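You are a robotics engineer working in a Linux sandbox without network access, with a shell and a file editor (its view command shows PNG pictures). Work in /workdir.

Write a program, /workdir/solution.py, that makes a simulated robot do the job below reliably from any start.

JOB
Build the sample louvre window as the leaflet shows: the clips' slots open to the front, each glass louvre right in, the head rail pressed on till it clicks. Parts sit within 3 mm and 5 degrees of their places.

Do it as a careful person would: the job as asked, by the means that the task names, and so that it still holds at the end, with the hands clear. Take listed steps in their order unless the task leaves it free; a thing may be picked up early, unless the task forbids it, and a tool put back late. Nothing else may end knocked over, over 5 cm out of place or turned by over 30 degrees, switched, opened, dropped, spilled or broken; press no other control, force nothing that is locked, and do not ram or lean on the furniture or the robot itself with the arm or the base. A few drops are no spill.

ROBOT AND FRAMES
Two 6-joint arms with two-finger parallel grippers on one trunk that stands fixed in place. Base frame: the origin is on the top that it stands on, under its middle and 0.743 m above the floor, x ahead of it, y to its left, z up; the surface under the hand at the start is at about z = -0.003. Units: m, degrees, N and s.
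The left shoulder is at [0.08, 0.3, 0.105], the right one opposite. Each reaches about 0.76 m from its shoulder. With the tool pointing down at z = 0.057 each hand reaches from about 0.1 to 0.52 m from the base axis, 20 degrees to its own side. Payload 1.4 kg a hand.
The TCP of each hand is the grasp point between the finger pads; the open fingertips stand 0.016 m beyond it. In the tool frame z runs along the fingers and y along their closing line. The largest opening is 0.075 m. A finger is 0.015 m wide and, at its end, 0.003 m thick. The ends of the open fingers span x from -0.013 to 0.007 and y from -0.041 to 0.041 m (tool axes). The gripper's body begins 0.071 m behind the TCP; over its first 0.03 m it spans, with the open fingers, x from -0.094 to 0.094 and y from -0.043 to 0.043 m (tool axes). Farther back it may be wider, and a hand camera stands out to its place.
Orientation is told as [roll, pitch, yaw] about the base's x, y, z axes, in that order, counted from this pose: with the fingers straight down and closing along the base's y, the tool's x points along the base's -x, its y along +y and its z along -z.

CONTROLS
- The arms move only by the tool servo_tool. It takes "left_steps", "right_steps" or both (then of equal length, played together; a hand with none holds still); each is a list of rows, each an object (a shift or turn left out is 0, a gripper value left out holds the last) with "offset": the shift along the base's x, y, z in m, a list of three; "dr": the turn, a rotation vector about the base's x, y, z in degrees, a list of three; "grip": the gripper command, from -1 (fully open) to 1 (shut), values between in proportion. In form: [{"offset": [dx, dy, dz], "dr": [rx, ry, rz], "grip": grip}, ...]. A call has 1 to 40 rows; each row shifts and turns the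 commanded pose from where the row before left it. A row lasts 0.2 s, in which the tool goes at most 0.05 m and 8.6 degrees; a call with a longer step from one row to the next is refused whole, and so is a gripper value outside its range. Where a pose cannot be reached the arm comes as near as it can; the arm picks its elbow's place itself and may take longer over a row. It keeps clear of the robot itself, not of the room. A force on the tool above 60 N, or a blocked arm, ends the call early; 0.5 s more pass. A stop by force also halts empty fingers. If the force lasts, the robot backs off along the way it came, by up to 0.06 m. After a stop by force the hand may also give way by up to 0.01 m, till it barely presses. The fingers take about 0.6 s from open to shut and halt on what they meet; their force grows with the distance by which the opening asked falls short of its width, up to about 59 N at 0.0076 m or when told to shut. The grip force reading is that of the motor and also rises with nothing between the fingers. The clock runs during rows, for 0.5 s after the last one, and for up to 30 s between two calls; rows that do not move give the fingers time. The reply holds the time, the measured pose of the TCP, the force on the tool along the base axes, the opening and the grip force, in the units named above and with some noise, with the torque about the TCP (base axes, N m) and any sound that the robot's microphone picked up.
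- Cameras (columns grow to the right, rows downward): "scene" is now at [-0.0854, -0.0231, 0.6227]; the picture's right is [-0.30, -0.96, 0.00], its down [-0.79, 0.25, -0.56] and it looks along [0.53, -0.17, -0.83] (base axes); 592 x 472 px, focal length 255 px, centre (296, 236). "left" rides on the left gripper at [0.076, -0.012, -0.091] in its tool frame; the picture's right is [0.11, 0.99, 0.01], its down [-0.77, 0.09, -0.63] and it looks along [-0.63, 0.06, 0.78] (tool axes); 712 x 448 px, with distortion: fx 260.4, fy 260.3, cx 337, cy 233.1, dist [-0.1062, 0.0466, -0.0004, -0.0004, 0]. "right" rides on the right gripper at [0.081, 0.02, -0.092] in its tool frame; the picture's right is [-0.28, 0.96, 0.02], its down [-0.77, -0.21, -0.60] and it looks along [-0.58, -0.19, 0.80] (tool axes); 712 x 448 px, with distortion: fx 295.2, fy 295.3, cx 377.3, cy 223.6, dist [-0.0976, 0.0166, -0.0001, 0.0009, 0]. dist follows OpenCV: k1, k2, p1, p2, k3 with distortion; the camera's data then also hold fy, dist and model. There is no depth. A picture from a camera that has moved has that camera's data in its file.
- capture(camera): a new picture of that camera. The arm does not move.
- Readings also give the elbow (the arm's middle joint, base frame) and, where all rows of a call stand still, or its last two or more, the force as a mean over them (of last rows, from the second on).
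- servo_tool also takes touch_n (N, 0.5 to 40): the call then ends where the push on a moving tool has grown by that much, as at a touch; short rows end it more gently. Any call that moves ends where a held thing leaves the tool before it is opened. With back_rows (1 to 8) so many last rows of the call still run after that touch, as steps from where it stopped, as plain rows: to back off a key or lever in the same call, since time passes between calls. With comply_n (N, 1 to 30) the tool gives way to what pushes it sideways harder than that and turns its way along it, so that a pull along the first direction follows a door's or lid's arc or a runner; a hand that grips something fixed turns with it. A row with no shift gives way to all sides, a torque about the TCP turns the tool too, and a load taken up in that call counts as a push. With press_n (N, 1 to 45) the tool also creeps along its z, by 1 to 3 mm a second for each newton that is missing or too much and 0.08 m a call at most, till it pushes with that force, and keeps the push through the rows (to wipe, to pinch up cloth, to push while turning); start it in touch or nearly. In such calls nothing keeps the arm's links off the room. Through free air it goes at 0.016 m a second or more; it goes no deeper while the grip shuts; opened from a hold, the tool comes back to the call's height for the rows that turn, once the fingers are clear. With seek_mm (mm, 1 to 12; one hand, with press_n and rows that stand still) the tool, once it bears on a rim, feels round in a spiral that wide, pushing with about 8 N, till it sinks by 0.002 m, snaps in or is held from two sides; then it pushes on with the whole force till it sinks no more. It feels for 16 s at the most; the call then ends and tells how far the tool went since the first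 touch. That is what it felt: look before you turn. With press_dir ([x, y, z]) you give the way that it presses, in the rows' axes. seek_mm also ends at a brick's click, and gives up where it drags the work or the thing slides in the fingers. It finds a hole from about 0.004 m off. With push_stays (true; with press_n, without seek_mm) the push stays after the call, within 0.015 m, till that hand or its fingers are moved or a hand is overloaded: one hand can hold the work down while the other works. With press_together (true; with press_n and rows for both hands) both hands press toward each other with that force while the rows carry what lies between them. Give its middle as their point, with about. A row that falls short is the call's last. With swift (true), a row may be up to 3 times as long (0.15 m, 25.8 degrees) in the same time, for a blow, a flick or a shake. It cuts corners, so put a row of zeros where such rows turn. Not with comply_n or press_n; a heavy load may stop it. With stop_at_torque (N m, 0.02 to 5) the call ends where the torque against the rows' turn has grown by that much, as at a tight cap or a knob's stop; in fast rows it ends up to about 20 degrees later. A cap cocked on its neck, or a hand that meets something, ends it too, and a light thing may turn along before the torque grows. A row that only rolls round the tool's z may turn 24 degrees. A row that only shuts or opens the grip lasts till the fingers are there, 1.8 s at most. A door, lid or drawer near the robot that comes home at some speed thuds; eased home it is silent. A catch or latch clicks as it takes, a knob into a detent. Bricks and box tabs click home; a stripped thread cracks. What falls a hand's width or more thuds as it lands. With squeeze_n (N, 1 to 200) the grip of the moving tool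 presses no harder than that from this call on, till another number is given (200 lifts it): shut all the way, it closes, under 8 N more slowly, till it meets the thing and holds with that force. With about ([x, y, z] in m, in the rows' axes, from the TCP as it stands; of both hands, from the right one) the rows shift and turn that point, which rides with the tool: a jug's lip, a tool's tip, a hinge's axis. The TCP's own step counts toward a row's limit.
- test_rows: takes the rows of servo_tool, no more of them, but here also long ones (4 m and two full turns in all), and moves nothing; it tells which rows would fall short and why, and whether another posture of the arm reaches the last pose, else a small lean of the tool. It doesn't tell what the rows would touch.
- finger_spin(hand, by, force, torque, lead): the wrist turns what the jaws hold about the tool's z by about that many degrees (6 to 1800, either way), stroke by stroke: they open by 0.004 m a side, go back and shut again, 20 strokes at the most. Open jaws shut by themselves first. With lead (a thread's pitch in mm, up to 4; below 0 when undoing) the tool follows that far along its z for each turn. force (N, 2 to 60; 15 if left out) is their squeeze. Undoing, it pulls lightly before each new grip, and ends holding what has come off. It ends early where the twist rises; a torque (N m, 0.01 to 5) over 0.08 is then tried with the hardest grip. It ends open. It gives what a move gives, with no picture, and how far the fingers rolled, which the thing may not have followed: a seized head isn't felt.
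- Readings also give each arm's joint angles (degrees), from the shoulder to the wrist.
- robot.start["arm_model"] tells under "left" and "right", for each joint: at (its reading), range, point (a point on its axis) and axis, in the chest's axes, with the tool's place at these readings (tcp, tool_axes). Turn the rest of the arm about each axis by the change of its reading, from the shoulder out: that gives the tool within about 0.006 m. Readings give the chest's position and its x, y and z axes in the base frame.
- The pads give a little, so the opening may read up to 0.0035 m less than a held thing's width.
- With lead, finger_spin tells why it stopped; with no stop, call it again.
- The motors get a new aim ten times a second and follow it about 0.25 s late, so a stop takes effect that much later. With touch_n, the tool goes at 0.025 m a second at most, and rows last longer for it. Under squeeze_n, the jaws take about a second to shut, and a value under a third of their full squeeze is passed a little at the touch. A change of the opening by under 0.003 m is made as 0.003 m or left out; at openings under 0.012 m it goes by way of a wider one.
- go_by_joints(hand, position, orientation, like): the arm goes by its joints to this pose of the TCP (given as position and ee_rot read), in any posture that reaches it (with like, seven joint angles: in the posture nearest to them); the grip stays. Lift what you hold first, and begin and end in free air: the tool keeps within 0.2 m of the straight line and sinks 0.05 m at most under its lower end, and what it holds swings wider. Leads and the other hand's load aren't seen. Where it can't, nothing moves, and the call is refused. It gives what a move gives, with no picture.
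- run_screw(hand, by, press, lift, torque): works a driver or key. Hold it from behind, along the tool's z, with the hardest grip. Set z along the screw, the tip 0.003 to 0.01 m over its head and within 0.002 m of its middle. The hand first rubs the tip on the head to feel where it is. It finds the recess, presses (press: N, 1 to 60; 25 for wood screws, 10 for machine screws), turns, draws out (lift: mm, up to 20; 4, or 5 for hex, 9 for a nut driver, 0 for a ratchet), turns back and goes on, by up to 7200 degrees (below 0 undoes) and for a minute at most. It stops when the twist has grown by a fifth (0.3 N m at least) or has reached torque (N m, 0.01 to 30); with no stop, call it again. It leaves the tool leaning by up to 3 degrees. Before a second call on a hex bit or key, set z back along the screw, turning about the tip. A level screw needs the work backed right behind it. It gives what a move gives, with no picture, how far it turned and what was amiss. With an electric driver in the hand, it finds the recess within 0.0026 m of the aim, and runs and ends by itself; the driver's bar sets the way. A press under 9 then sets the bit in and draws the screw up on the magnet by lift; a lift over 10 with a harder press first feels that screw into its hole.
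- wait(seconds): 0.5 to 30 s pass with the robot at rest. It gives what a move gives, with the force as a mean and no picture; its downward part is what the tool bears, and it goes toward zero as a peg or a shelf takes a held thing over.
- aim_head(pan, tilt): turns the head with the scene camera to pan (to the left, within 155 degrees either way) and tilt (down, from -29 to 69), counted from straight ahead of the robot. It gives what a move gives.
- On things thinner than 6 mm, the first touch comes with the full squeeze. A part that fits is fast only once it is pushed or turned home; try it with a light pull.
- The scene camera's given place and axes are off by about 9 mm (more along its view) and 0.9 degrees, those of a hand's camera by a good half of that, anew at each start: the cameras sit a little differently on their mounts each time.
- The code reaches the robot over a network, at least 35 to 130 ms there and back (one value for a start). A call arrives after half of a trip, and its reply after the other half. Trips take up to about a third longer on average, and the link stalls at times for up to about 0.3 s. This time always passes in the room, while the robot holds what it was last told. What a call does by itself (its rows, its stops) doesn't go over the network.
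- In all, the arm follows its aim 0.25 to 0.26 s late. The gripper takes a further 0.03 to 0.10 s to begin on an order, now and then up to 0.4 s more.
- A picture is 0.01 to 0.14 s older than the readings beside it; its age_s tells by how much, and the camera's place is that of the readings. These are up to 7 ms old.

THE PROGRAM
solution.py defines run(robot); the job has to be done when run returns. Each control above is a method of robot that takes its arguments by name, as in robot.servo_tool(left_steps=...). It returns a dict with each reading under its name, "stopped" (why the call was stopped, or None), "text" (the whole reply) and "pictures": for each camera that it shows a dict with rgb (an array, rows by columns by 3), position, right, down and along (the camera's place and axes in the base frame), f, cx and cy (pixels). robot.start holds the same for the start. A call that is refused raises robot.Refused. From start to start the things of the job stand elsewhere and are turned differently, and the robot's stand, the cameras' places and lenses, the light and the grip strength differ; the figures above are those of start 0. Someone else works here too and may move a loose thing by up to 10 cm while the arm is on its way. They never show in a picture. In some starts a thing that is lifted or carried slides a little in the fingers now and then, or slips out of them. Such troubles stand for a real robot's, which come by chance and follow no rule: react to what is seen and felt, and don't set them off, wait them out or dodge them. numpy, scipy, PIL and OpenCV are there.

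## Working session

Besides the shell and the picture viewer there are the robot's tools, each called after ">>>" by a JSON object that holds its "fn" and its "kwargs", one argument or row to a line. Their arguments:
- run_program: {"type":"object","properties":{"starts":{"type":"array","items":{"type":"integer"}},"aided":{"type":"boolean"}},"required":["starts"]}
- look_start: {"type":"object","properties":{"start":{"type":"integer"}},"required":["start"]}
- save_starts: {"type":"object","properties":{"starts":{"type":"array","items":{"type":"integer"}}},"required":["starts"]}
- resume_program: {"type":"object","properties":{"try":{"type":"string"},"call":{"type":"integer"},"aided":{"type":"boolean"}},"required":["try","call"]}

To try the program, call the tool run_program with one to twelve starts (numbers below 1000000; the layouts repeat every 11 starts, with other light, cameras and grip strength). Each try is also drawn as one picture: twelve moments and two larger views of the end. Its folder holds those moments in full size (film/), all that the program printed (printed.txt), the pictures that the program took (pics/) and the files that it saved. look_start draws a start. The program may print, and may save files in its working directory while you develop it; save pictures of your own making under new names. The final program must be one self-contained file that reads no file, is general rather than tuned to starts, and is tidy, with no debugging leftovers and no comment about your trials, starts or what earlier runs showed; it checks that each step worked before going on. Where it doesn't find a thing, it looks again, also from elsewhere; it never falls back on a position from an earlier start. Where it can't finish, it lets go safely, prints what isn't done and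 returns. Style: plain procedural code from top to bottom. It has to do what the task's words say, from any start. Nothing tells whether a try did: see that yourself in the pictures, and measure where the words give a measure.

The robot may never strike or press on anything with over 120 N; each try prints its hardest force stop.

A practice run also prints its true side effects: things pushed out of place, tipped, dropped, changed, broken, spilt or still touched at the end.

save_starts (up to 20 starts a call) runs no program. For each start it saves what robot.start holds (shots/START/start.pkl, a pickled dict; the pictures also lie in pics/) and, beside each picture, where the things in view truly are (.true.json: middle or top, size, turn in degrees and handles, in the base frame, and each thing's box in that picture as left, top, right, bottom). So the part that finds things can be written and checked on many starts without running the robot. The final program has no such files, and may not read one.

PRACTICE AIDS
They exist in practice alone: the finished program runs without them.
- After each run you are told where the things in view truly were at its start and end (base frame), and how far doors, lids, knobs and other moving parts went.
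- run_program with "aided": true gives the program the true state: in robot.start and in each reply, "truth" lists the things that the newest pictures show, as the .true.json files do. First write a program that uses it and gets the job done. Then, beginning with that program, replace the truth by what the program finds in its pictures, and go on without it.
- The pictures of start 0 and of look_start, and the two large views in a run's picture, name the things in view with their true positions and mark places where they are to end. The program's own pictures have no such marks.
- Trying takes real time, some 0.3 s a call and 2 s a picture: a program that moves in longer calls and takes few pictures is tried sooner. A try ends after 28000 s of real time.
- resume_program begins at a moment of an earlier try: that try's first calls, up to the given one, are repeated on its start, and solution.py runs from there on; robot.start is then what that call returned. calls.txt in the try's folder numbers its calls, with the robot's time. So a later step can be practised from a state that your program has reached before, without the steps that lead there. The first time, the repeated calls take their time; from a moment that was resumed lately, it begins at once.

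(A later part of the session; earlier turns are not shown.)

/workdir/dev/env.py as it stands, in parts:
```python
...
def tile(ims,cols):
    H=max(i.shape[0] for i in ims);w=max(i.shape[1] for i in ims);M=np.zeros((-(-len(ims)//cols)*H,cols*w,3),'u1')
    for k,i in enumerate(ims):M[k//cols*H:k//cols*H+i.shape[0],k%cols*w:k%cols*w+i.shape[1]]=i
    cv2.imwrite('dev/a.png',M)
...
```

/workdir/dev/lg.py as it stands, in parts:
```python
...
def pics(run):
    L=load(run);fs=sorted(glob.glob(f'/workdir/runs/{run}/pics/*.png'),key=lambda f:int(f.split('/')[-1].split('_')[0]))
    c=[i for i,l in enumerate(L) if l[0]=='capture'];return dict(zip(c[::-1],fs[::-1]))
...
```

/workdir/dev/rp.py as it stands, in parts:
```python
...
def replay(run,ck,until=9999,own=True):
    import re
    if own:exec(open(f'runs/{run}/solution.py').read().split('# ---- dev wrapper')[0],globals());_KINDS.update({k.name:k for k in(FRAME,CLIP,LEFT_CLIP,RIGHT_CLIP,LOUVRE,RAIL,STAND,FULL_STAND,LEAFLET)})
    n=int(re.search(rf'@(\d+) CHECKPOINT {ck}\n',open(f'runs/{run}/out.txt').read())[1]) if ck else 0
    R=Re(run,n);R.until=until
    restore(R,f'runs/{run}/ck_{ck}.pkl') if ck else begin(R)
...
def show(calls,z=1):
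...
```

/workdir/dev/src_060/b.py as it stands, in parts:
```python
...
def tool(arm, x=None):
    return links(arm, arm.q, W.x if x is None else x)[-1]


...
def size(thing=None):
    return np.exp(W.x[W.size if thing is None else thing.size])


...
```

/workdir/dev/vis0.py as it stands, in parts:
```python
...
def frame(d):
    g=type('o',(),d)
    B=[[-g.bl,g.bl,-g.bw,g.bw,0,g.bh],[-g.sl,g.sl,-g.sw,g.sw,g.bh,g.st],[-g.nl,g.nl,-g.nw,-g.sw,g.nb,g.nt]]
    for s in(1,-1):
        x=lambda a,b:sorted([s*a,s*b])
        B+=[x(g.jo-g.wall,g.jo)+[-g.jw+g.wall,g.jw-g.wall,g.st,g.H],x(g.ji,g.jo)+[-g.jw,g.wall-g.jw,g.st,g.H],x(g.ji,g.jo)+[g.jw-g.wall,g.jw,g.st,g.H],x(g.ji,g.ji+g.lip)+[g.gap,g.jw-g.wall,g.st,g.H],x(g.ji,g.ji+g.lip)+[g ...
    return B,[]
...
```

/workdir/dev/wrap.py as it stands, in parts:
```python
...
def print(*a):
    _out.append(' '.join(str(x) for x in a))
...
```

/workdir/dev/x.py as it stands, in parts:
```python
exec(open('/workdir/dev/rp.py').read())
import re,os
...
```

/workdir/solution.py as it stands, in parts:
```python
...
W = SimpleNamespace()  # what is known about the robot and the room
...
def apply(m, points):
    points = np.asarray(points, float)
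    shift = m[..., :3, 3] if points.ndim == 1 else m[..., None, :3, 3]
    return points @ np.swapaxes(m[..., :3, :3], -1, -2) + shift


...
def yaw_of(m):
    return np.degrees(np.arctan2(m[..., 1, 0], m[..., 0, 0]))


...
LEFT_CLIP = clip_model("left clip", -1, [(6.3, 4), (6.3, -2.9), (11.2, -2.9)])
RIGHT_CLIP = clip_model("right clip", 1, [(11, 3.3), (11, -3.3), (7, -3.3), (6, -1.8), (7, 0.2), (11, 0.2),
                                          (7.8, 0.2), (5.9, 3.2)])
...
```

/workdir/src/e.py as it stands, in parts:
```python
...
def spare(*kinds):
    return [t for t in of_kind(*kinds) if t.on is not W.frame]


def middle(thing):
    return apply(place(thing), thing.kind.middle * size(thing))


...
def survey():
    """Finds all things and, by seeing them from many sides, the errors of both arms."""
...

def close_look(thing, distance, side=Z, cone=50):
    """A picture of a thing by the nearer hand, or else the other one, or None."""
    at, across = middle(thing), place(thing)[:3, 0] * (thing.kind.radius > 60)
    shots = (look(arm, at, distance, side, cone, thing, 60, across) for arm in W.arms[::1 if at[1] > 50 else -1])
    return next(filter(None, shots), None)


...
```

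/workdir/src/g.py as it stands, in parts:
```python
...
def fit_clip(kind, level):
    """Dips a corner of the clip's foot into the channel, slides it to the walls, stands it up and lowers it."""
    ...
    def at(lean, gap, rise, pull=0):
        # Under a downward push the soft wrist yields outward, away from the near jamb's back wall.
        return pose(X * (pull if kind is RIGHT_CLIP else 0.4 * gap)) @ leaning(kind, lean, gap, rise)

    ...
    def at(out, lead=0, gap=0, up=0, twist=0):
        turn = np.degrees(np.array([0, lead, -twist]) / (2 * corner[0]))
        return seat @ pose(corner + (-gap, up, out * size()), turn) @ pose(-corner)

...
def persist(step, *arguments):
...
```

```bash
cd /workdir && cat src/c.py
```

```text
# ------------------------------------------------------------------ seeing


def take(arm):
    """A picture from that hand (or, for None, the head), with its edges and colours."""
    name = arm.name if arm else "scene"
    picture = W.robot.capture(camera=name)["pictures"][name]
    lens = np.array([[picture["f"], 0, picture["cx"]],
                     [0, picture.get("fy", picture["f"]), picture["cy"]], [0, 0, 1]])
    rgb = np.ascontiguousarray(picture["rgb"], np.uint8)
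    maps = cv2.initUndistortRectifyMap(lens, np.array(picture.get("dist", np.zeros(5))), None, lens,
                                       rgb.shape[1::-1], cv2.CV_32FC1)
    rgb = cv2.remap(rgb, *maps, cv2.INTER_CUBIC, borderMode=cv2.BORDER_REPLICATE)
    shot = SimpleNamespace(arm=arm, at=read_camera(picture), lens=lens, last=np.array(rgb.shape[1::-1]) - 1,
                           tone=cv2.GaussianBlur(np.sqrt(rgb + np.float32(8)), (0, 0), 0.6))
    if arm:
        moved(arm, shot.at @ inv(arm.mount))

    soft = cv2.GaussianBlur(shot.tone, (0, 0), 0.6)
    gx, gy = cv2.Sobel(soft, -1, 1, 0), cv2.Sobel(soft, -1, 0, 1)
    angle = np.arctan2(2 * (gx * gy).sum(2), (gx * gx - gy * gy).sum(2)) / 2
    strength = np.sqrt((gx * gx + gy * gy).sum(2)) * 125
    faint = float(np.clip(1.6 * np.median(strength), 130, 260))
    edges = cv2.Canny(np.int16(strength * np.cos(angle)), np.int16(strength * np.sin(angle)),
                      faint, 1.7 * faint, L2gradient=True) > 0
    shot.faint = faint / 1000
    shot.to_edge = np.array([
        cv2.distanceTransform(np.uint8(~edges | (abs(np.sin(angle - a)) > 0.28)), cv2.DIST_L2, 3)
        for a in np.arange(12) * np.pi / 12])

    r, g, b = 2 * np.log(soft).transpose(2, 0, 1)
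    hue = np.dstack([r - g, g - b])
    hue -= np.median(lookup(shot, hue, bare_table(shot)), 0)
    table = np.clip(2 - norm(hue * (10, 6), axis=2), 0, 1)
    grey = np.clip(np.minimum(0.45 - abs(r - b), 0.3 - abs(r - g + 0.03)) / 0.15, 0, 1)
    ink = cv2.morphologyEx(g, cv2.MORPH_BLACKHAT, np.ones((25, 25)))
    shot.ink = cv2.GaussianBlur(np.clip(ink / 0.4, 0, 1), (0, 0), 2.5)
    shot.colours = {"grey": (grey * (1 - table / 2), table)}
    for colour, level in (("red", np.clip(hue[..., 0] - 0.25, r - g - 0.6, r - g - 0.3) / 0.25),
                          ("cyan", ((g + b) / 2 - r + 0.02) / 0.1)):
        shot.colours[colour] = np.clip(level, 0, 1), 1 - np.clip(level, 0, 1)
    return shot


def on_table(shot, step, height):
    """A grid of pixels, the points that they see at this height, and which of these are covered."""
    lens, at = camera(shot), grid(*(range(0, last + 1, step) for last in shot.last))
    rays = np.insert(at, 2, 1, 1) @ (lens[:3, :3] @ inv(shot.lens)).T
    points = lens[:3, 3] + rays * (lens[2, 3] - height) / np.maximum(-rays[:, 2:], 0.01)
    return at, points, covered(points, lens[:3, 3])


def bare_table(shot):
    """Pixels that should show the table between the robot and the work."""
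    at, points, hidden = on_table(shot, 10, 0)
    bare = (abs(points[:, 0] - 320) < 300) & (abs(points @ (0.5, 1, 0)) < 230) & ~hidden
    return at[bare] if bare.any() else at


def camera(shot, x=None):
    x = W.x if x is None else x
    at, i = (tool(shot.arm, x) @ shot.arm.mount, shot.arm.bracket) if shot.arm else (shot.at, W.head)
    return at @ pose(x[..., i[:3]], x[..., i[3:]])


def relative(shot, thing, x):
    """Pose of a thing before the camera, as if it had its nominal size."""
    m = inv(camera(shot, x)) @ place(thing, x)
    m[..., :3, 3] /= np.exp(x[..., thing.size, None])
    return m


def pixels(shot, points):
    return points[..., :2] / np.maximum(points[..., 2:], 1) * np.diag(shot.lens)[:2] + shot.lens[:2, 2]


def outline(shot, m, kind, which):
    """Pixels of a model's edge points, and the edges' normals there."""
    at = pixels(shot, apply(m, kind.points[which]))
    along = pixels(shot, apply(m, kind.points[which] + 0.1 * kind.directions[which])) - at
    return at, along[..., ::-1] * (1, -1) / (norm(along, axis=-1, keepdims=True) + 1e-9)


def lookup(shot, image, at, *layer):
    u, v = np.moveaxis(np.clip(at + 0.5, 0, shot.last).astype(int), -1, 0)
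    return image[(*layer, v, u)]


def in_picture(shot, at):
    return ((at > 3) & (at < shot.last - 3)).all(-1)


def nearness(shot, at, normals, reach):
    """1 on an edge that runs the same way, falling to 0 at so many pixels from it."""
    layer = np.round(np.arctan2(normals[..., 1], normals[..., 0]) * 12 / np.pi).astype(int) % 12
    near = np.maximum(1 - lookup(shot, shot.to_edge, at, layer) / reach, 0)
    return np.where(in_picture(shot, at), near, 0.2)


def covered(points, eye, but=(), arms=None):
    """Which points lie behind the arms, the head's pole or things other than these."""
    hidden = behind_balls(POLE[:-3, :3], POLE[:-3, 3] - 8, points, eye)
    for arm in W.arms if arms is None else arms:
        centres, radii = balls(arm, arm.q)
        hidden |= behind_balls(centres, radii + (0 if but and but[0].on is arm else 3), points, eye)
    for thing in W.things:
        if not among(thing, but):
            back, s, boxes = inv(place(thing)), size(thing), thing.kind.boxes if thing.on else thing.kind.hull
            hidden |= behind_boxes(boxes, apply(back, points) / s, apply(back, eye) / s)
    return hidden


def in_view(shot, thing, m):
    """Indices of the edge points that the picture should show, some 3 pixels apart."""
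    kind, lens = thing.kind, camera(shot)
    at = pixels(shot, apply(m, kind.points))
    i = np.flatnonzero(in_picture(shot, at) & (apply(m, kind.points)[:, 2] > 25))
    i = i[~behind_boxes(kind.boxes, kind.points[i], inv(m)[:3, 3])]
    i = i[np.unique(np.c_[at[i] // 3, kind.directions[i]], axis=0, return_index=True)[1]]
    return i[~covered(apply(lens, apply(m, kind.points[i]) * size(thing)), lens[:3, 3], [thing])]


def edge_offsets(shot, at, normals, reach):
    """Offset and strength of the best edge along each normal, to a fraction of a pixel."""
    steps = np.arange(-reach - 1, reach + 1.1, 0.5)
    across = at[:, None] + steps[:, None] * normals[:, None]
    profile = sum(cv2.remap(shot.tone, np.float32(across + side * normals[:, None, ::-1] * (1, -1)), None,
                            cv2.INTER_CUBIC, borderMode=cv2.BORDER_REPLICATE) for side in (-1.3, 0, 1.3)) / 3
    slope = norm(profile[:, 2:] - profile[:, :-2], axis=2)
    steps, a, b, c = steps[2:-2], slope[:, :-2], slope[:, 1:-1], slope[:, 2:]
    merit = ((b >= a) & (b > c) & (b > shot.faint)) * np.minimum(b, 0.8) * np.exp(-0.85 * (steps / reach) ** 2)
    best = np.arange(len(at)), merit.argmax(1)
    a, b, c = a[best], b[best], c[best]
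    return steps[best[1]] + (a - c) / 4 / np.minimum(a - 2 * b + c, -1e-6), b * (merit[best] > 0)


def rough_fit(shot, kind, m, cov, which):
    """Searches the poses that the uncertainty allows for the one nearest to the edges."""
    which = W.random.permutation(which)[:200]
    at, normals = outline(shot, m, kind, which)
    root, tries = np.linalg.cholesky(cov), W.random.normal(size=(2000, 6))
    spread = np.median(norm(outline(shot, plus(m, tries[:30] @ root.T), kind, which)[0] - at, axis=2))
    if spread < 1.5:
        return m
    tries = tries[:int(200 * spread)]
    for reach in np.geomspace(np.clip(spread, 3, 12), 2, int(np.clip(spread, 5, 12))):
        at = pixels(shot, apply(plus(m, tries @ root.T), kind.points[which]))
        merit = nearness(shot, at, normals, reach).mean(1) - 0.002 * (tries ** 2).sum(1)
        best = tries[np.argsort(-merit)[:30]]
        scatter = W.random.normal(size=(390, 30)) @ (best - best.mean(0)) / 10
        tries = np.r_[best[:5], np.tile(best, (13, 1)) + scatter]
    return plus(m, root @ best[0])


def fit(shot, thing, expected, cov):
    """Lays a thing's edges on the picture. None if too little of it is in view."""
    kind, which = thing.kind, in_view(shot, thing, expected)
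    if len(which) < 25:
        return None
    m = rough_fit(shot, kind, expected, cov, which)
    which = in_view(shot, thing, m)
    if len(which) < 25:
        return None
    noise = (0.13 + (0.25 * shot.lens[0, 0] / norm(apply(m, kind.middle))) ** 2) * max(1, len(which) / 60) ** 0.75
    for reach in (3, 2, 2, 1.5):
        at, normals = outline(shot, m, kind, which)
        offsets, strength = edge_offsets(shot, at, normals, reach)
        nudged = pixels(shot, apply(plus(m, np.eye(6) / 100), kind.points[which]))
        slopes, step = ((nudged - at) * normals).sum(2) * 100, np.zeros(6)
        for _ in range(4):
            miss = offsets - step @ slopes
            weights = np.minimum(strength / 0.6, 1) ** 2 / (1 + (miss * 4 / reach) ** 2) / noise
            information = slopes * weights @ slopes.T
            step = np.linalg.solve(information + inv(cov),
                                   slopes @ (weights * offsets) - inv(cov) @ minus(m, expected))
        m = plus(m, step)
    miss = offsets - step @ slopes
    hits = (strength > 0) * np.exp(-(miss / 0.7) ** 2)
    ends = hits[kind.directions[which, 0] == 0]  # the long edges alone would also match a shifted thing
    return SimpleNamespace(pose=m, information=information, pull=slopes @ (weights * miss), count=len(which),
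                           match=min(hits.mean(), 0.1 + 1.2 * ends.mean() if len(ends) > 9 else 1))


def linearised(shot, thing, x):
    m = relative(shot, thing, x)
    return m, minus(relative(shot, thing, x + np.eye(len(x)) / 1000), m).T * 1000


MODEL_ERROR = np.diag(np.square([0.15, 0.15, 0.3, 0.1, 0.1, 0.1]))


def expect(shot, thing):
    """A thing's pose before the camera, its uncertainty, and how it hangs on the unknowns."""
    expected, slopes = linearised(shot, thing, W.x)
    return expected, slopes @ W.cov @ slopes.T + 4 * MODEL_ERROR, slopes


def observe(shot, thing, sigmas=None):
    """Corrects the estimate by one thing in a picture, allowing for a move of that size.

    True if the thing is there, False if it isn't, None if its place is out of view.
    """
    expected, cov, slopes = expect(shot, thing)
    found = fit(shot, thing, expected, cov)
    if found is None:
        return None
    if sigmas is not None:
        shifts = slopes[:, thing.index] * sigmas
        other = fit(shot, thing, expected, cov + shifts @ shifts.T)
        found = other if other and other.match > found.match + 0.1 else found
    surprise = minus(found.pose, expected)
    surprise = surprise @ inv(cov) @ surprise
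    trace(shot, thing, found, surprise)  # dev
    tracked = surprise <= 15 and sigmas is not None and thing is not W.frame
    if found.match < (0.38 if tracked else 0.45) or (surprise > 25 and sigmas is None):
        return False
    if surprise > 15 and sigmas is not None:
        doubt(thing, sigmas)

    soften = inv(np.eye(6) + found.information @ MODEL_ERROR)
    information, x = soften @ found.information, W.x
    for _ in range(3):
        m, slopes = linearised(shot, thing, x)
        gain = W.cov @ slopes.T @ inv(np.eye(6) + information @ slopes @ W.cov @ slopes.T)
        x = W.x + gain @ (soften @ found.pull + information @ (minus(found.pose, m) + slopes @ (x - W.x)))
    cov = W.cov - gain @ information @ slopes @ W.cov
    W.x, W.cov = x, (cov + cov.T) / 2
    return True


def resting(kind, spots, yaws, face=np.eye(4), scale=None):
    """Poses of a thing that lies on the table, turned onto that face."""
    low = apply(face, kind.points)[:, 2].min() * (scale or size())
    return place(None) @ spin(Z, yaws, np.insert(np.asarray(spots, float), 2, -low, -1)) @ face


def tint(shot, kind, face, scale, tries):
    """How well the colours on and round a thing fit, for each try (x, y, yaw)."""
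    m = inv(camera(shot)) @ spin(Z, tries[:, 2], tries * (1, 1, 0))
    core = apply(resting(kind, (0, 0), 0, face, scale), kind.core * scale)
    on, beside = (lookup(shot, colour, pixels(shot, apply(m, points))).mean(1)
                  for colour, points in zip(shot.colours[kind.colour], (core, kind.halo * scale)))
    return on * (0.3 + 0.7 * beside)


def likeness(shot, kind, face, scale, tries, reach):
    """How well edges and colours fit, for each try (x, y, yaw)."""
    m = inv(camera(shot)) @ resting(kind, tries[:, :2], tries[:, 2], face, scale)
    m[:, :3, 3] /= scale
    which = np.linspace(0, len(kind.points) - 1, 150).astype(int)
    eyes = inv(m)[:, :3, 3]
    _, first, group = np.unique(np.round(eyes / norm(eyes, axis=1)[:, None] * 5) @ (1, 11, 121),
                                return_index=True, return_inverse=True)
    shown = np.array([~behind_boxes(kind.boxes, kind.points[which], eye) for eye in eyes[first]])[group]
    edges = (nearness(shot, *outline(shot, m, kind, which), reach) * shown).sum(1) / (shown.sum(1) + 1)
    return edges * np.sqrt(tint(shot, kind, face, scale, tries))


def find(shot, kind, face=np.eye(4), most=2, spot=0 * X, reach=np.inf):
    """The likeliest poses of things of this kind on the free table round a spot, with their likeness."""
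    scale, lens = size(), camera(shot)
    step, turn, period = kind.spacing
    height = apply(resting(kind, (0, 0), 0, face, scale), kind.core[0] * scale)[2]
    points = grid(range(0, 860, step), range(-800, 360, step), height)
    at = pixels(shot, apply(inv(lens), points))
    points = points[in_picture(shot, at) & (lookup(shot, shot.colours[kind.colour][0], at) > 0.4)]
    points = points[(norm(points - spot, axis=1) < reach) & (box_distance(PLATES, points) > 8)]
    points = points[room(points, 0) > 8]
    points = points[~covered(points, lens[:3, 3])]
    if not len(points):
        return []
    yaws = np.arange(0, period, turn)
    tries = points[:, None] - apply(spin(Z, yaws) @ face, kind.core[0] * scale)
    tries[..., 2] = yaws
    tries, results, what = tries.reshape(-1, 3), [], (shot, kind, face, scale)
    merit = np.concatenate([tint(*what, part) for part in np.array_split(tries, 10)])
    tries = tries[np.argsort(-merit)[:3000 * most]]
    merit = np.concatenate([likeness(*what, part, 4) for part in np.array_split(tries, most)])
    while len(tries) and len(results) < most:
        best = tries[merit.argmax()]
        far = norm(tries[:, :2] - best[:2], axis=1) > 34
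        tries, merit = tries[far], merit[far]
        for width in (1, 0.5, 0.25):
            near = best + np.r_[[(0, 0, 0)], W.random.normal(size=(150, 3)) * (step, step, turn) * width]
            rates = likeness(*what, near, 2.5)
            best = near[rates.argmax()]
        results.append((rates.max(), resting(kind, best[:2], best[2], face, scale)))
    return sorted(results, key=lambda result: -result[0])
```

```bash
cd /workdir && cat dev/env.py | head -60; sed -n '270,300p' runs/064_start80/out.txt | cut -c1-110
```

```text
import json,time,sys
exec(open('dev/fake.py').read())
for _f in sorted(glob.glob('src/*.py')):exec(compile(open(_f).read(),_f,'exec'))
np.set_printoptions(precision=2,suppress=True,linewidth=170)
def trace(*a):pass
def truth(s):
    D={}
    for f in glob.glob(f'shots/{s}/pics/*.true.json'):
        for t in json.load(open(f))['things']: D[(t['name'],tuple(t['centre']))]=t
    return list(D.values())
def loadpic(f):
    c=json.load(open(f[:-4]+'.json'));c['rgb']=cv2.imread(f)[:,:,::-1].copy();return c
def draw(shot,z=1,things=None,gamma=.8):
    im=cv2.resize((np.clip((shot.tone[:,:,::-1]**2-8)/255,0,1)**gamma*255).astype('u1'),None,fx=z,fy=z,interpolation=cv2.INTER_CUBIC)
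    for t in W.things if things is None else things:
        m=relative(shot,t,W.x)
        for u in outline(shot,m,t.kind,in_view(shot,t,m))[0]:cv2.circle(im,tuple(np.round((u+.5)*z-.5).astype(int).tolist()),0 if z<3 else 1,(0,255,255),-1)
    return im
def tile(ims,cols):
    H=max(i.shape[0] for i in ims);w=max(i.shape[1] for i in ims);M=np.zeros((-(-len(ims)//cols)*H,cols*w,3),'u1')
    for k,i in enumerate(ims):M[k//cols*H:k//cols*H+i.shape[0],k%cols*w:k%cols*w+i.shape[1]]=i
    cv2.imwrite('dev/a.png',M)
def vs(at,tr,key,per):
    t=min([t for t in tr if key in t['name']],key=lambda t:norm(np.array(t['centre'][:2])*1e3-at[:2,3]))
    return round(norm(np.array(t['centre'][:2])*1e3-at[:2,3])),round((yaw_of(at)-t['yaw']-180*('right' in t['name'])+per/2)%per-per/2)
_w=open('dev/wrap.py').read();import pickle as _pk;exec(_w[_w.index('def note'):])
def checkpoint(n):pass
def loosen():
    "replay that only follows the log's pictures"
    def skip(until):
        R=W.robot
        while len(R.log)<len(R.all) and R.all[len(R.log)][0] not in until:
            r=R.all[len(R.log)][2];R.log.append(0)
            for each in W.arms:moved(each,read_tool(r,each.name));each.width=r[each.name+'_width']*1e3
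        if len(R.log)>=len(R.all):raise End
    def look(arm,*a,**k):
        skip(['capture']);n=W.robot.all[len(W.robot.log)][1]['camera'];return take(getattr(W,n,None))
    globals().update(look=look,rest=lambda a:0,raise_arms=lambda:skip(['aim_head']))
class Pic:
    fake=1;log=[0]
    def capture(s,camera):return {'pictures':{camera:loadpic(s.f)}}
def pic(f):
    W.robot.f=glob.glob(f)[0];n=W.robot.f[:-4].split('_')[-1];return take(getattr(W,n,None))
def crop(shot,thing,z,r,things=None,at=None):
    u=((pixels(shot,apply(relative(shot,thing,W.x),thing.kind.middle if at is None else at))+.5)*z).astype(int)
    return cv2.getRectSubPix(draw(shot,z,things,.6),(2*r,2*r),(int(u[0]),int(u[1])))
  @251 own 244 0.74
  @252 CHECKPOINT G0
  @252 shift left clip 117 right [117.34 -71.54   9.82] [260. -20.] -140.0
   #255 r left cl117 m0.38 n222 s110
  @255 search left clip [117.34 -71.54   9.82]
   #256 l frame80 m0.28 n71 s6
  @256 cands []
   #257 r frame80 m0.60 n670 s12
  @257 cands [0.93 0.86]
   #257 r left cl117 m0.71 n147 s2
   #259 r frame80 m0.73 n81 s9
  @259 cands [0.98 0.89]
   #259 r left cl117 m0.75 n193 s7
   #262 s frame80 m0.33 n331 s7
  @262 cands [0.78 0.78 0.83]
   #262 s left cl117 m0.66 n66 s0
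   #264 r frame80 m0.31 n257 s15
  @264 cands []
   #266 r frame80 m0.78 n59 s17
  @266 cands [1.1  0.84 0.99]
   #266 r left cl117 m0.85 n126 s7
   #268 r frame80 m0.34 n137 s3
  @268 cands [0.96 0.89]
   #268 r left cl117 m0.76 n99 s4
   #270 r frame80 m0.42 n485 s20
  @270 cands [0.99 0.75 0.9 ]
   #270 r left cl117 m0.75 n178 s5
   #272 r frame80 m0.66 n273 s18
  @272 cands []
   #274 r frame80 m0.45 n292 s3
  @274 cands [0.77 0.73]
```

```bash
cd /workdir && cat > /tmp/a.py <<'E'
exec(open('/workdir/dev/rp.py').read())
replay('064_start80','G0',289)
ims=show([255,257,259,266,288],1)
_cl=close_look
def close_look(t,*a):
    r=_cl(t,*a);print('close_look',middle(t),a,r is not None);return r
import io,contextlib
def note(*a):pass
try: fit_clip(LEFT_CLIP,1)
except End: pass
tile([cv2.resize(ims[k][::-1,::-1],None,fx=.8,fy=.8) for k in sorted(ims)],3)
E
python /tmp/a.py | cut -c1-150
```

```text
close_look [151.97  42.79  12.59] (np.float64(204.24908757908742), array([0., 0., 1.]), 65) False
close_look [149.96  43.21  17.14] (np.float64(204.24908757908742), array([0., 0., 1.]), 65) False
close_look [  95.22 -103.13    8.54] (np.float64(204.24908757908742), array([0., 0., 1.]), 65) True
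close_look [150.07  47.02  17.11] (np.float64(204.24908757908742), array([0., 0., 1.]), 65) False
close_look [151.27  44.83  14.51] (np.float64(204.24908757908742), array([0., 0., 1.]), 65) False
close_look [150.02  40.21  15.39] (np.float64(204.24908757908742), array([0., 0., 1.]), 65) False
close_look [105.84 -75.17  10.07] (np.float64(204.24908757908742), array([0., 0., 1.]), 65) True
close_look [ 660.21 -242.01   12.52] (np.float64(204.24908757908742), array([0., 0., 1.]), 65) False
close_look [ 658.24 -359.95    9.3 ] (np.float64(204.24908757908742), array([0., 0., 1.]), 65) False
close_look [160.52  48.19  16.66] (np.float64(204.24908757908742), array([0., 0., 1.]), 65) False
close_look [ 403.01 -352.04   10.32] (np.float64(204.24908757908742), array([0., 0., 1.]), 65) True
close_look [ 395.56 -361.05    6.82] (190, array([-0.92,  0.4 ,  1.  ]), np.float64(35.63519567468191)) False
close_look [ 395.56 -361.05    6.82] (190, array([ 0.92, -0.4 ,  1.  ]), np.float64(35.63519567468191)) False
close_look [ 395.56 -361.05    6.82] (190, array([ 0.01, -0.03,  1.  ]), np.float64(59.98417655386558)) False
close_look [ 395.56 -361.05    6.82] (190, array([-1.31, -0.52,  1.  ]), np.float64(35.01274215823412)) False
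close_look [ 395.56 -361.05    6.82] (190, array([1.31, 0.52, 1.  ]), np.float64(35.01274215823412)) False
close_look [ 395.56 -361.05    6.82] (190, array([ 0.01, -0.03,  1.  ]), np.float64(59.98417655386558)) False
```

View /workdir/dev/a.png

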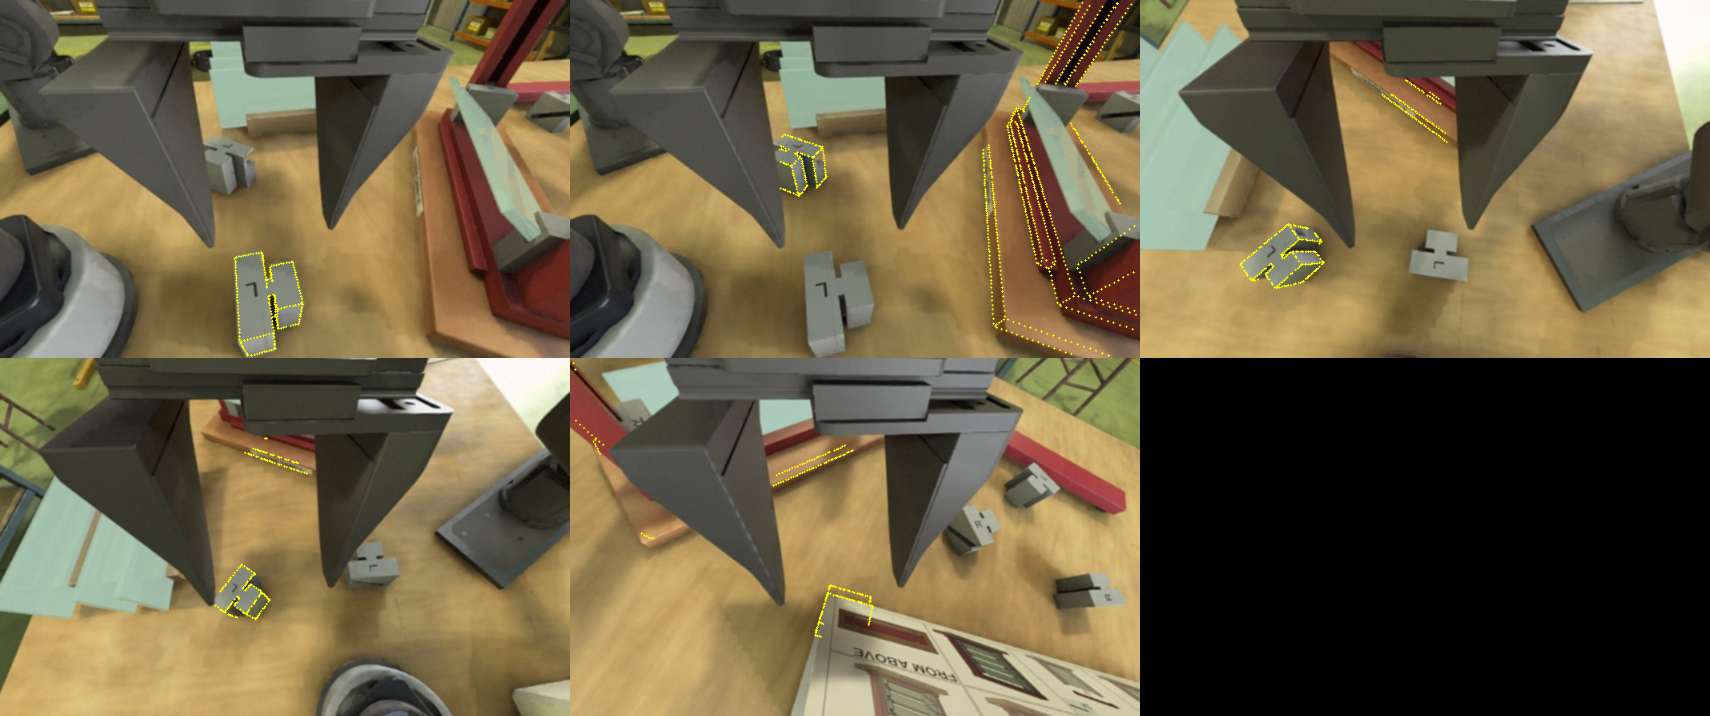

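```bash
cd /workdir && sed -n '1,/CHECKPOINT frame/p' runs/064_start80/out.txt | grep "frame80\|stand\|drag\|search\|found\|way\|picked" | sed 's/frame80/F/; s/  */ /g' | cut -c1-80 | tr '\n' ';' | cut -c1-5000; echo; cat > /tmp/a.py <<'E'
exec(open('/workdir/dev/rp.py').read())
S=[.962,.931,.924,1.079,1.062,.931,.976,1.076,.948,.924,1.028]
for r in sorted(glob.glob('runs/064_*')+glob.glob('runs/059_*')):
    o=[]
    for ck in('survey','G0','G2'):
        replay(r[5:],ck,own=False);o.append(round(100*(size()/S[int(r.split('start')[1])%11]-1),1));sd=np.sqrt(W.cov[W.frame.size,W.frame.size])
    print(r[5:],o,round(100*sd,2))
E
python /tmp/a.py | sed 's/np.float64//g'
```

```text
 #6 s F m0.46 n324 s4; #6 s stand w86 m0.51 n307 s1; #8 l F m0.36 n916 s17; #8 l stand w86 m0.84 n78 s3; #10 l F m0.33 n806 s16; #12 l F m0.26 n817 s8; #12 l stand w86 m0.81 n82 s13; #14 l F m0.23 n995 s2; #16 l F m0.30 n1018 s2; #18 l F m0.22 n608 s4; #20 l F m0.31 n458 s4; #22 l F m0.20 n616 s9; #22 l stand w86 m0.15 n788 s9; #24 l stand w86 m0.80 n698 s17; #27 r F m0.26 n802 s4; #27 r stand w86 m0.69 n47 s3; #30 r F m0.25 n851 s7; #30 r stand w86 m0.87 n366 s23; #32 r F m0.21 n844 s5; #32 r stand w86 m0.39 n101 s3; #34 r F m0.18 n854 s5; #34 r stand w86 m0.71 n126 s6; #37 r F m0.22 n707 s4; #37 r stand w86 m0.53 n179 s13; #39 r F m0.16 n441 s3; #39 r F m0.16 n551 s24; #41 r F m0.07 n154 s5; #43 r F m0.22 n581 s16; @44 way [ 354.27 -156.47] 59.60163619952287 -153.99999999999997 1; @49 picked left clip 36.1 [ 0.34 1.04 -0.3 -0.28 -0.11 -0.01]; @59 drag 21; #62 r F m0.54 n83 s87; @66 picked frame 18.4 [ 1.36 11.34 -7.96 1.91 1.04 2.35]; #69 r F m0.76 n149 s20; @69 way [ 354.08 -130.21] 61.55545120131039 -150.0 0; @69 drag 20; #72 r F m0.63 n96 s149; @74 picked frame 21.6 [-0.87 0.29 2.88 -0.12 -0.72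 -0.07]; #75 r F m0.71 n89 s2; #77 r F m0.85 n91 s179; @77 dragged True [-2.94 21.08 1.89 -0.27 -2.03 9.71]; #79 r F m0.70 n93 s2; @79 dragged True [-4.55 7.25 2.99 0.14 -1.89 1.31]; #81 r F m0.68 n91 s5; @81 dragged True [-1.72 3.73 2.46 0.23 -1.78 -0.33]; #85 r F m0.67 n111 s23; @85 dragged [ 9.69 -9.61 1.01 0.05 0.08 0.36]; @85 way [ 353.92 -130.3 ] 179.43482286779044 -150.0 0; @85 drag 25; #88 r F m0.27 n717 s8; @88 search frame [ 367.09 -146.94 93.99]; #90 r F m0.56 n670 s4; #92 l F m0.71 n956 s23; @92 found [ 362.67 -117.1 95.08] [ -0. 0.02 -179.9 ]; @92 way [ 352.36 -131.2 ] -179.90172670285767 -149.99999999999997 1; @95 search right clip [221.29 -30.58 10.92]; #96 l F m0.39 n542 s2; #98 l F m0.32 n251 s22; @98 found [191.04 -35.51 11.06] [ -0.01 0. -62.56]; @99 drag 25; #102 r F m0.40 n657 s8; @102 search frame [ 362.99 -116.76 94.87]; #107 s F m0.58 n340 s1; #109 l F m0.69 n1131 s19; @109 found [ 353.13 -119.45 94.6 ] [ 0.02 0. 179.84]; @109 way [ 324.97 -147.02] 179.83606631698342 -149.99999999999997 0; @109 drag 25; #112 r F m0.52 n664 s4; @114 picked frame 32.4 [-0.47 1.12 -0.94 0.04 0.25 -0.51]; #115 r F m0.60 n513 s69; #117 r F m0.65 n459 s427; @117 dragged True [ 4.73 8.82 -10.14 -0.16 -1.27 4. ]; #119 r F m0.66 n467 s97; @119 dragged True [ 3.39 5.58 -9.82 -0.15 -1.22 1.26]; #123 r F m0.48 n599 s9; @123 dragged [ 0.28 -7.25 0.1 0.02 0.01 -1.71];

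059_start61 [(-0.3), (-0.5), (-0.5)] 0.08
059_start62 [(-0.1), (-0.1), (-0.0)] 0.07
059_start63 [(-0.3), (-0.3), (-0.3)] 0.08
059_start64 [(-0.1), (-0.2), (-0.2)] 0.07
059_start65 [(-0.4), (-0.4), (-0.3)] 0.07
059_start66 [(-0.1), (-0.2), (-0.2)] 0.08
064_start79 [(-0.2), (-0.3), (-0.3)] 0.09
064_start80 [(-5.5), (-3.7), (-2.9)] 0.1
064_start81 [(-0.3), (-0.1), (-0.1)] 0.07
064_start82 [(-0.6), (-0.6), (-0.6)] 0.09
064_start83 [(-0.0), (-0.0), (-0.0)] 0.08
064_start84 [(-0.5), (-0.4), (-0.3)] 0.08
064_start85 [(-0.6), (-0.3), (-0.2)] 0.08
064_start86 [(-0.2), (-0.2), (-0.2)] 0.06
064_start87 [(-0.3), (-0.2), (-0.2)] 0.07
064_start88 [(-0.3), (-0.3), (-0.1)] 0.08
064_start89 [(-0.6), (-0.5), (-0.7)] 0.07
064_start90 [(-0.7), (-0.6), (-0.6)] 0.08
```

```bash
cd /workdir && grep -n "def unknowns" -A125 src/b.py | cut -d- -f2- | cut -c1-130
```

```text
98:def unknowns(sigmas):
    index = len(W.x) + np.arange(len(sigmas))
    W.x = np.r_[W.x, np.zeros(len(sigmas))]
    W.cov = block_diag(W.cov, np.diag(np.square(sigmas)))
    return index


def read_tool(reply, name):
    turn = Rotation.from_euler("xyz", reply[name + "_ee_rot"], degrees=True).as_rotvec(degrees=True)
    return pose(np.multiply(reply[name + "_position"], 1000), turn) @ DOWN


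def read_camera(picture):
    axes = np.array([picture["right"], picture["down"], picture["along"]]).T
    return pose(np.multiply(picture["position"], 1000), turn_of(axes))


def new_arm(name, side):
    start = W.robot.start
    at, first = read_tool(start, name), len(W.x)
    arm = SimpleNamespace(
        name=name, shoulder=np.array([60, 300 * side, 105.0]), command=at, flank=np.zeros(6), trim=np.zeros(6),
        width=start[name + "_width"] * 1000, mount=inv(at) @ read_camera(start["pictures"][name]),
        offset=unknowns([0.8, 0.8, 1, 1.5, 2, 3]), sag=unknowns([0.05] * 6),
        play=unknowns([0.07] * 6), wander=unknowns(WANDER), bracket=unknowns([4] * 3 + [0.4] * 3),
        base=unknowns([4, 4, 2, 0.6, 0.6, 0.1]))
    arm.q, arm.bound, arm.failed, arm.index = angles(arm, at), None, [], np.arange(first, len(W.x))
    arm.sigmas = np.sqrt(W.cov[arm.index, arm.index])
    return arm


def begin(robot):
    W.robot, W.random, W.unseen, W.site = robot, np.random.default_rng(0), 290, None
    W.x, W.cov, W.things, W.fallen, W.heard = np.zeros(0), np.zeros((0, 0)), [], [], ""
    W.table, W.size = unknowns([6, 0.06])
    W.head = unknowns([7, 7, 12, 0.7, 0.7, 0.7])
    W.left, W.right = W.arms = new_arm("left", 1), new_arm("right", -1)


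def moved(arm, at):
    """Takes in a new reading of the tool; the farther it went, the less the old error holds."""
    q = angles(arm, at)
    keep = np.exp(-abs(q - arm.q).sum() / 25 - abs(q - arm.q) / 5)
    arm.flank = np.clip(arm.flank + (q - arm.q) / 0.17, -1, 1)
    arm.q, i = q, arm.wander
    W.x[i] *= keep
    W.cov[i] *= keep[:, None]
    W.cov[:, i] *= keep
    W.cov[i, i] += WANDER ** 2 * (1 - keep ** 2)


def other_arm(arm):
    return W.left if arm is W.right else W.right


def is_arm(holder):
    return holder is W.left or holder is W.right


def place(thing, x=None):
    """Pose of a thing, of a tool or (for None) of the table top."""
    x = W.x if x is None else x
    if thing is None:
        return pose(np.multiply.outer(x[..., W.table] - 4, Z))
    if is_arm(thing):
        return tool(thing, x)
    return place(thing.on, x) @ plus(thing.pose, x[..., thing.index])


def size(thing=None):
    return np.exp(W.x[W.size if thing is None else thing.size])


def loose(shift, turn):
    """Uncertainty of a thing that rests on something level."""
    return np.array([shift, shift, 0.1, 0.05, 0.05, turn])


def doubt(thing, sigmas):
    W.cov[thing.index, thing.index] += np.square(sigmas)


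def put(thing, on, at, sigmas):
    """Notes that a thing now has this pose and rides on a tool, a thing or the table."""
    thing.on, thing.pose = on, inv(place(on)) @ at
    W.x[thing.index] = W.cov[thing.index] = W.cov[:, thing.index] = 0
    doubt(thing, sigmas)


def new_thing(kind, on, at, sigmas):
    thing = SimpleNamespace(kind=kind, index=unknowns(np.zeros(6)), size=W.size)
    thing.number = len(W.x) - 6  # dev
    put(thing, on, at, sigmas)
    W.things.append(thing)
    return thing


def held(arm):
    return next((t for t in W.things if t.on is arm), None)


def among(thing, things):
    return any(thing is t for t in things)


def whole(thing):
    """A thing and all that rides on it."""
    return [t for t in W.things if thing and (t is thing or t.on is thing)]
```

```bash
cd /workdir && cat > /tmp/a.py <<'E'
exec(open('/workdir/dev/rp.py').read())
replay('064_start80',None,9)
ims=show([6,8],3)
_f=find
def find(shot,kind,*a,**k):
    r=_f(shot,kind,*a,**k);print(kind.name,[(round(x,2),at[:2,3].round(),round(yaw_of(at))) for x,at in r],size());return r
def note(*a):pass
try: survey()
except End: pass
tile([ims[6][250:850,600:1400],cv2.resize(ims[8][::-1,::-1],None,fx=.42,fy=.42,interpolation=cv2.INTER_AREA)],2)
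E
python /tmp/a.py | sed 's/np.float64//g;s/array//g'| cut -c1-200; for r in runs/064_* runs/059_* runs/05[0-8]_*; do [ -f $r/out.txt ] && grep -q "CHECKPOINT survey" $r/out.txt && echo -n "${r#runs/}: " && sed -n '1,/CHECKPOINT survey/p' $r/out.txt | grep "frame80" | head -7| awk '{printf "%s%s ",$2,substr($4,4)}' && echo; done
```

```text
frame [((0.49), ([ 492., -160.]), 64), ((0.48), ([ 474., -155.]), -117)] 1.0
stand with louvres [((0.52), ([330., 127.]), 149), ((0.41), ([310.,  95.]), 149)] 0.9945880439758158
head rail [((0.66), ([ 741., -195.]), 145), ((0.62), ([ 766., -212.]), 144)] 0.9970360105339297
clip [((0.56), ([110., -99.]), 148), ((0.54), ([363., -51.]), -169), ((0.5), ([ 611., -199.]), 150), ((0.49), ([224., -61.]), -63), ((0.46), ([ -1., -41.]), 90), ((0.45), ([ 688., -255.]), 27), ((0.43
clip [((0.75), ([358., -28.]), -171), ((0.62), ([ 582., -160.]), 144), ((0.58), ([ 551., -256.]), -168), ((0.55), ([ 671., -339.]), -98), ((0.31), ([ 652., -217.]), -56)] 0.9964000543320694
064_start79: s78 l66 l72 l77 l76 l74 l72 
064_start80: s46 l36 l33 l26 l23 l30 l22 
064_start81: s76 l53 l54 l62 l62 l56 l60 
064_start82: s66 l58 l57 l62 l61 l59 l55 
064_start83: s75 l67 l74 l75 l70 l74 l76 
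064_start84: s81 l65 l74 l66 l60 l65 l67 
064_start85: s77 l71 l70 l75 l75 l69 l73 
064_start86: s72 l55 l64 l62 l52 l57 l53 
064_start87: s77 l79 l78 l65 l70 l80 l74 
064_start88: s73 l77 l74 l71 l70 l80 l73 
064_start89: s78 l71 l69 l74 l79 l72 l71 
064_start90: s79 l59 l58 l52 l58 l69 l67 
059_start61: s80 l63 l69 l69 l69 l77 l68 
059_start62: s79 l67 l78 l79 l75 l77 l74 
059_start63: s76 l66 l69 l63 l67 l66 l69 
059_start64: s71 l64 l75 l75 l76 l71 l76 
059_start65: s82 l72 l77 l66 l71 l72 l76 
059_start66: s70 l65 l72 l74 l79 l74 l82 
```

View /workdir/dev/a.png

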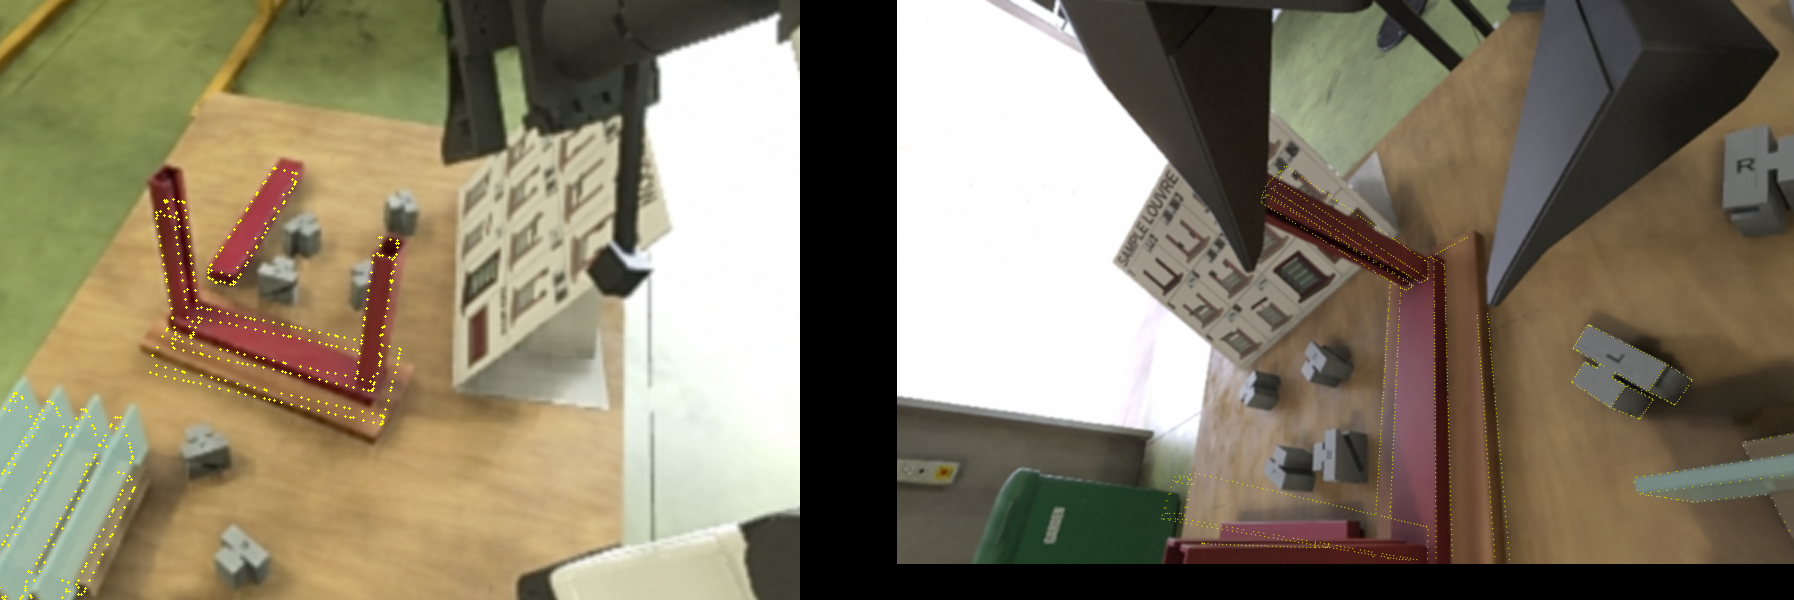

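```bash
cd /workdir && sed -n '/CHECKPOINT L3/,/@474/p' runs/064_start86/out.txt | cut -c1-200; sed -n '/CHECKPOINT R3/,$p' runs/064_start89/out.txt | grep -v frame80 | cut -c1-140 | head -50; sed -n '458,468p' runs/064_start86/calls.txt | cut -c1-220
```

```text
  @457 CHECKPOINT L3
  @457 rake right clip True [ 778.2  -276.25   15.03] 7 [-6.39  2.09 16.16] [  2.4   71.6   32.1   19.12 105.68  45.98]
   #460 r right c147 m0.77 n258 s1
  @466 search right clip [ 688.16 -279.31   15.02]
   #467 l frame80 m0.53 n52 s1
  @467 cands []
  @468 cands []
   #470 r frame80 m0.55 n50 s3
  @470 cands [0.92]
   #470 r right c147 m0.69 n183 s3
  @472 cands [0.96 0.89]
   #472 r right c147 m0.72 n216 s0
   #472 r right c147 m0.73 n215 s0
  @472 letter [0.55 0.92]
  @472 letter [0.55 0.92]
  @472 found [ 833.84 -289.81   14.98] [  0.    -0.01 -83.36]
Trying again: can't get hold of a right clip
  @474 search frame [ 365.76 -104.85   88.94]
  @648 CHECKPOINT R3
   #651 l louvre171 m0.88 n118 s2
  @653 picked louvre 5.3 [-0.74  0.33 -0.15  0.15  0.1   0.12]
  !! 654 ['stopped in row 5 (left hand): the held thing left the tool; the commanded pose is now the measured one', 'stopped in row 5 (left 
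Trying again: the louvre slipped out of the fingers
  @656 search frame [ 381.39 -150.24   95.08]
  @657 cands []
  @658 cands [0.64]
  @660 cands [0.71]
  @660 found [ 381.11 -150.44   95.1 ] [   0.01    0.   -154.68]
  @660 search louvre [171.05 125.65  34.1 ]
The window is not finished: a fallen louvre is not to be found. Parts found but not fitted: ['head rail', 'louvre'].
cpu 231 real 1645 calls 667
458 953.2 s servo_tool
459 958.2 s servo_tool
460 958.3 s capture
461 960.4 s servo_tool
462 961.4 s servo_tool
463 962.6 s servo_tool
464 966.0 s servo_tool
465 967.3 s servo_tool
466 969.1 s servo_tool
467 969.2 s capture
468 971.6 s capture
```

```bash
cd /workdir && cat > /tmp/a.py <<'E'
exec(open('/workdir/dev/rp.py').read())
replay('064_start86','L3',468)
ims=show([460],1)
_s=servo
c=spare(RIGHT_CLIP)[0]
def servo(arm,rows,**o):
    r=_s(arm,rows,**o);print(len(W.robot.log)-1,arm.name,len(rows),'tip',apply(tool(arm),16*Z).round(1),'w',round(arm.width,1),arm.force,'clip',middle(c).round(1),arm.q.round());return r
try: fit_clip(RIGHT_CLIP,3)
except End: pass
P=lg.pics('064_start86')
tile([ims[460][::-1,::-1],cv2.imread(P[468])[::-1,::-1]],2)
replay('064_start89','R3',661)
servo=_s
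_l=look
def look(arm,*a,**k):
    if len(W.robot.log)>660:
        print([x.q.round() for x in W.arms],a[0]);raise End
    return _l(arm,*a,**k)
def note(*a):pass
try: persist(fit_louvre,3)
except End: pass
E
python /tmp/a.py | sed 's/np.float64//g;s/array//g'| cut -c1-200; grep -h "rake .* clip" -A14 runs/0[56]*/out.txt | grep "rake\|found" | cut -c1-150
```

```text
  @457 rake right clip True [ 778.2  -276.25   15.03] 7 [-6.39  2.09 16.16] [  2.4   71.6   32.1   19.12 105.68  45.98]
458 right 1 tip [432.1 -70.2 234. ] w 70.0 [-0.9 -0.9 -2.1] clip [ 778.2 -276.2   15. ] [31.  4. 82. 48. 91.  9.]
459 right 21 tip [ 762.  -266.3   64.7] w 70.0 [ 0.9  0.8 -0.7] clip [ 778.2 -276.2   15. ] [  4.  59.  47.  16. 107.  47.]
461 right 6 tip [ 788.  -277.4   25.6] w 70.0 [ 9.4  1.1 -0.2] clip [ 778.1 -276.3   15. ] [  2.  72.  31.  19. 106.  46.]
462 right 2 tip [ 786.3 -276.8   20.9] w 70.0 [3.8 0.1 0.1] clip [ 778.1 -276.3   15. ] [  3.  72.  32.  19. 106.  46.]
463 right 1 tip [ 786.9 -276.4   25.8] w 0.0 [-5.3 -0.5 -0.5] clip [ 778.1 -276.3   15. ] [  3.  71.  32.  19. 106.  46.]
464 right 14 tip [ 693.9 -278.7   19.8] w 0.0 [ 3.8  0.5 -0.4] clip [ 778.1 -276.3   15. ] [  3.  44.  85.  -6. 105.  46.]
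465 right 1 tip [ 693.8 -278.4   19.3] w 74.8 [ 1.6 -0.2 -0.7] clip [ 778.1 -276.3   15. ] [  3.  44.  85.  -6. 106.  46.]
466 right 6 tip [ 668.6 -270.1   59.7] w 74.8 [ 3.2 -0.3  0.3] clip [ 688.2 -279.3   15. ] [  4.  36.  90.  -2. 107.  47.]
  @466 search right clip [ 688.16 -279.31   15.02]
  @467 cands []
  @468 cands []
Trying again: the louvre slipped out of the fingers
[([-55.,  -5., 113.,  70.,  90., -16.]), ([ 39., -12.,  82.,  83.,  98.,  67.])] [171.05 125.65  40.  ]
  @453 rake right clip True [ 775.57 -271.55   13.8 ] 7 [-6.41  2.02 16.18] [  2.02  69.47  35.93  17.08 105.15  45.34]
  @459 found [ 809.38 -175.81   13.67] [ -0.    -0.01 -22.43]
  @459 rake right clip False [ 809.38 -175.81   13.67] 7 [-3.55 -2.21 23.34] [ 3.1  78.03 30.86 -0.11 82.58 62.39]
  @472 found [ 720.21 -189.29   13.64] [  0.    -0.02 -21.97]
  @472 rake right clip True [ 720.21 -189.29   13.64] 7 [-3.38 -2.07 18.69] [ 6.95 65.11 35.46 32.11 86.25  3.11]
  @484 found [ 628.05 -200.24   13.69] [  0.01  -0.02 -20.9 ]
  @486 rake right clip True [ 698.14 -278.92   17.13] 7 [ 2.41  2.42 21.3 ] [ 1.51 64.88 33.53 38.81 87.29 -2.42]
  @499 found [ 607.57 -286.27   17.04] [  0.01  -0.01 136.55]
  @457 rake right clip True [ 778.2  -276.25   15.03] 7 [-6.39  2.09 16.16] [  2.4   71.6   32.1   19.12 105.68  45.98]
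  @472 found [ 833.84 -289.81   14.98] [  0.    -0.01 -83.36]
  @494 rake right clip True [ 701.73 -265.51   17.67] 7 [ 2.39  2.43 21.31] [ 1.64 64.48 34.21 38.46 86.8  -3.15]
  @506 found [ 611.04 -274.98   17.63] [ -0.     0.01 136.56]
```

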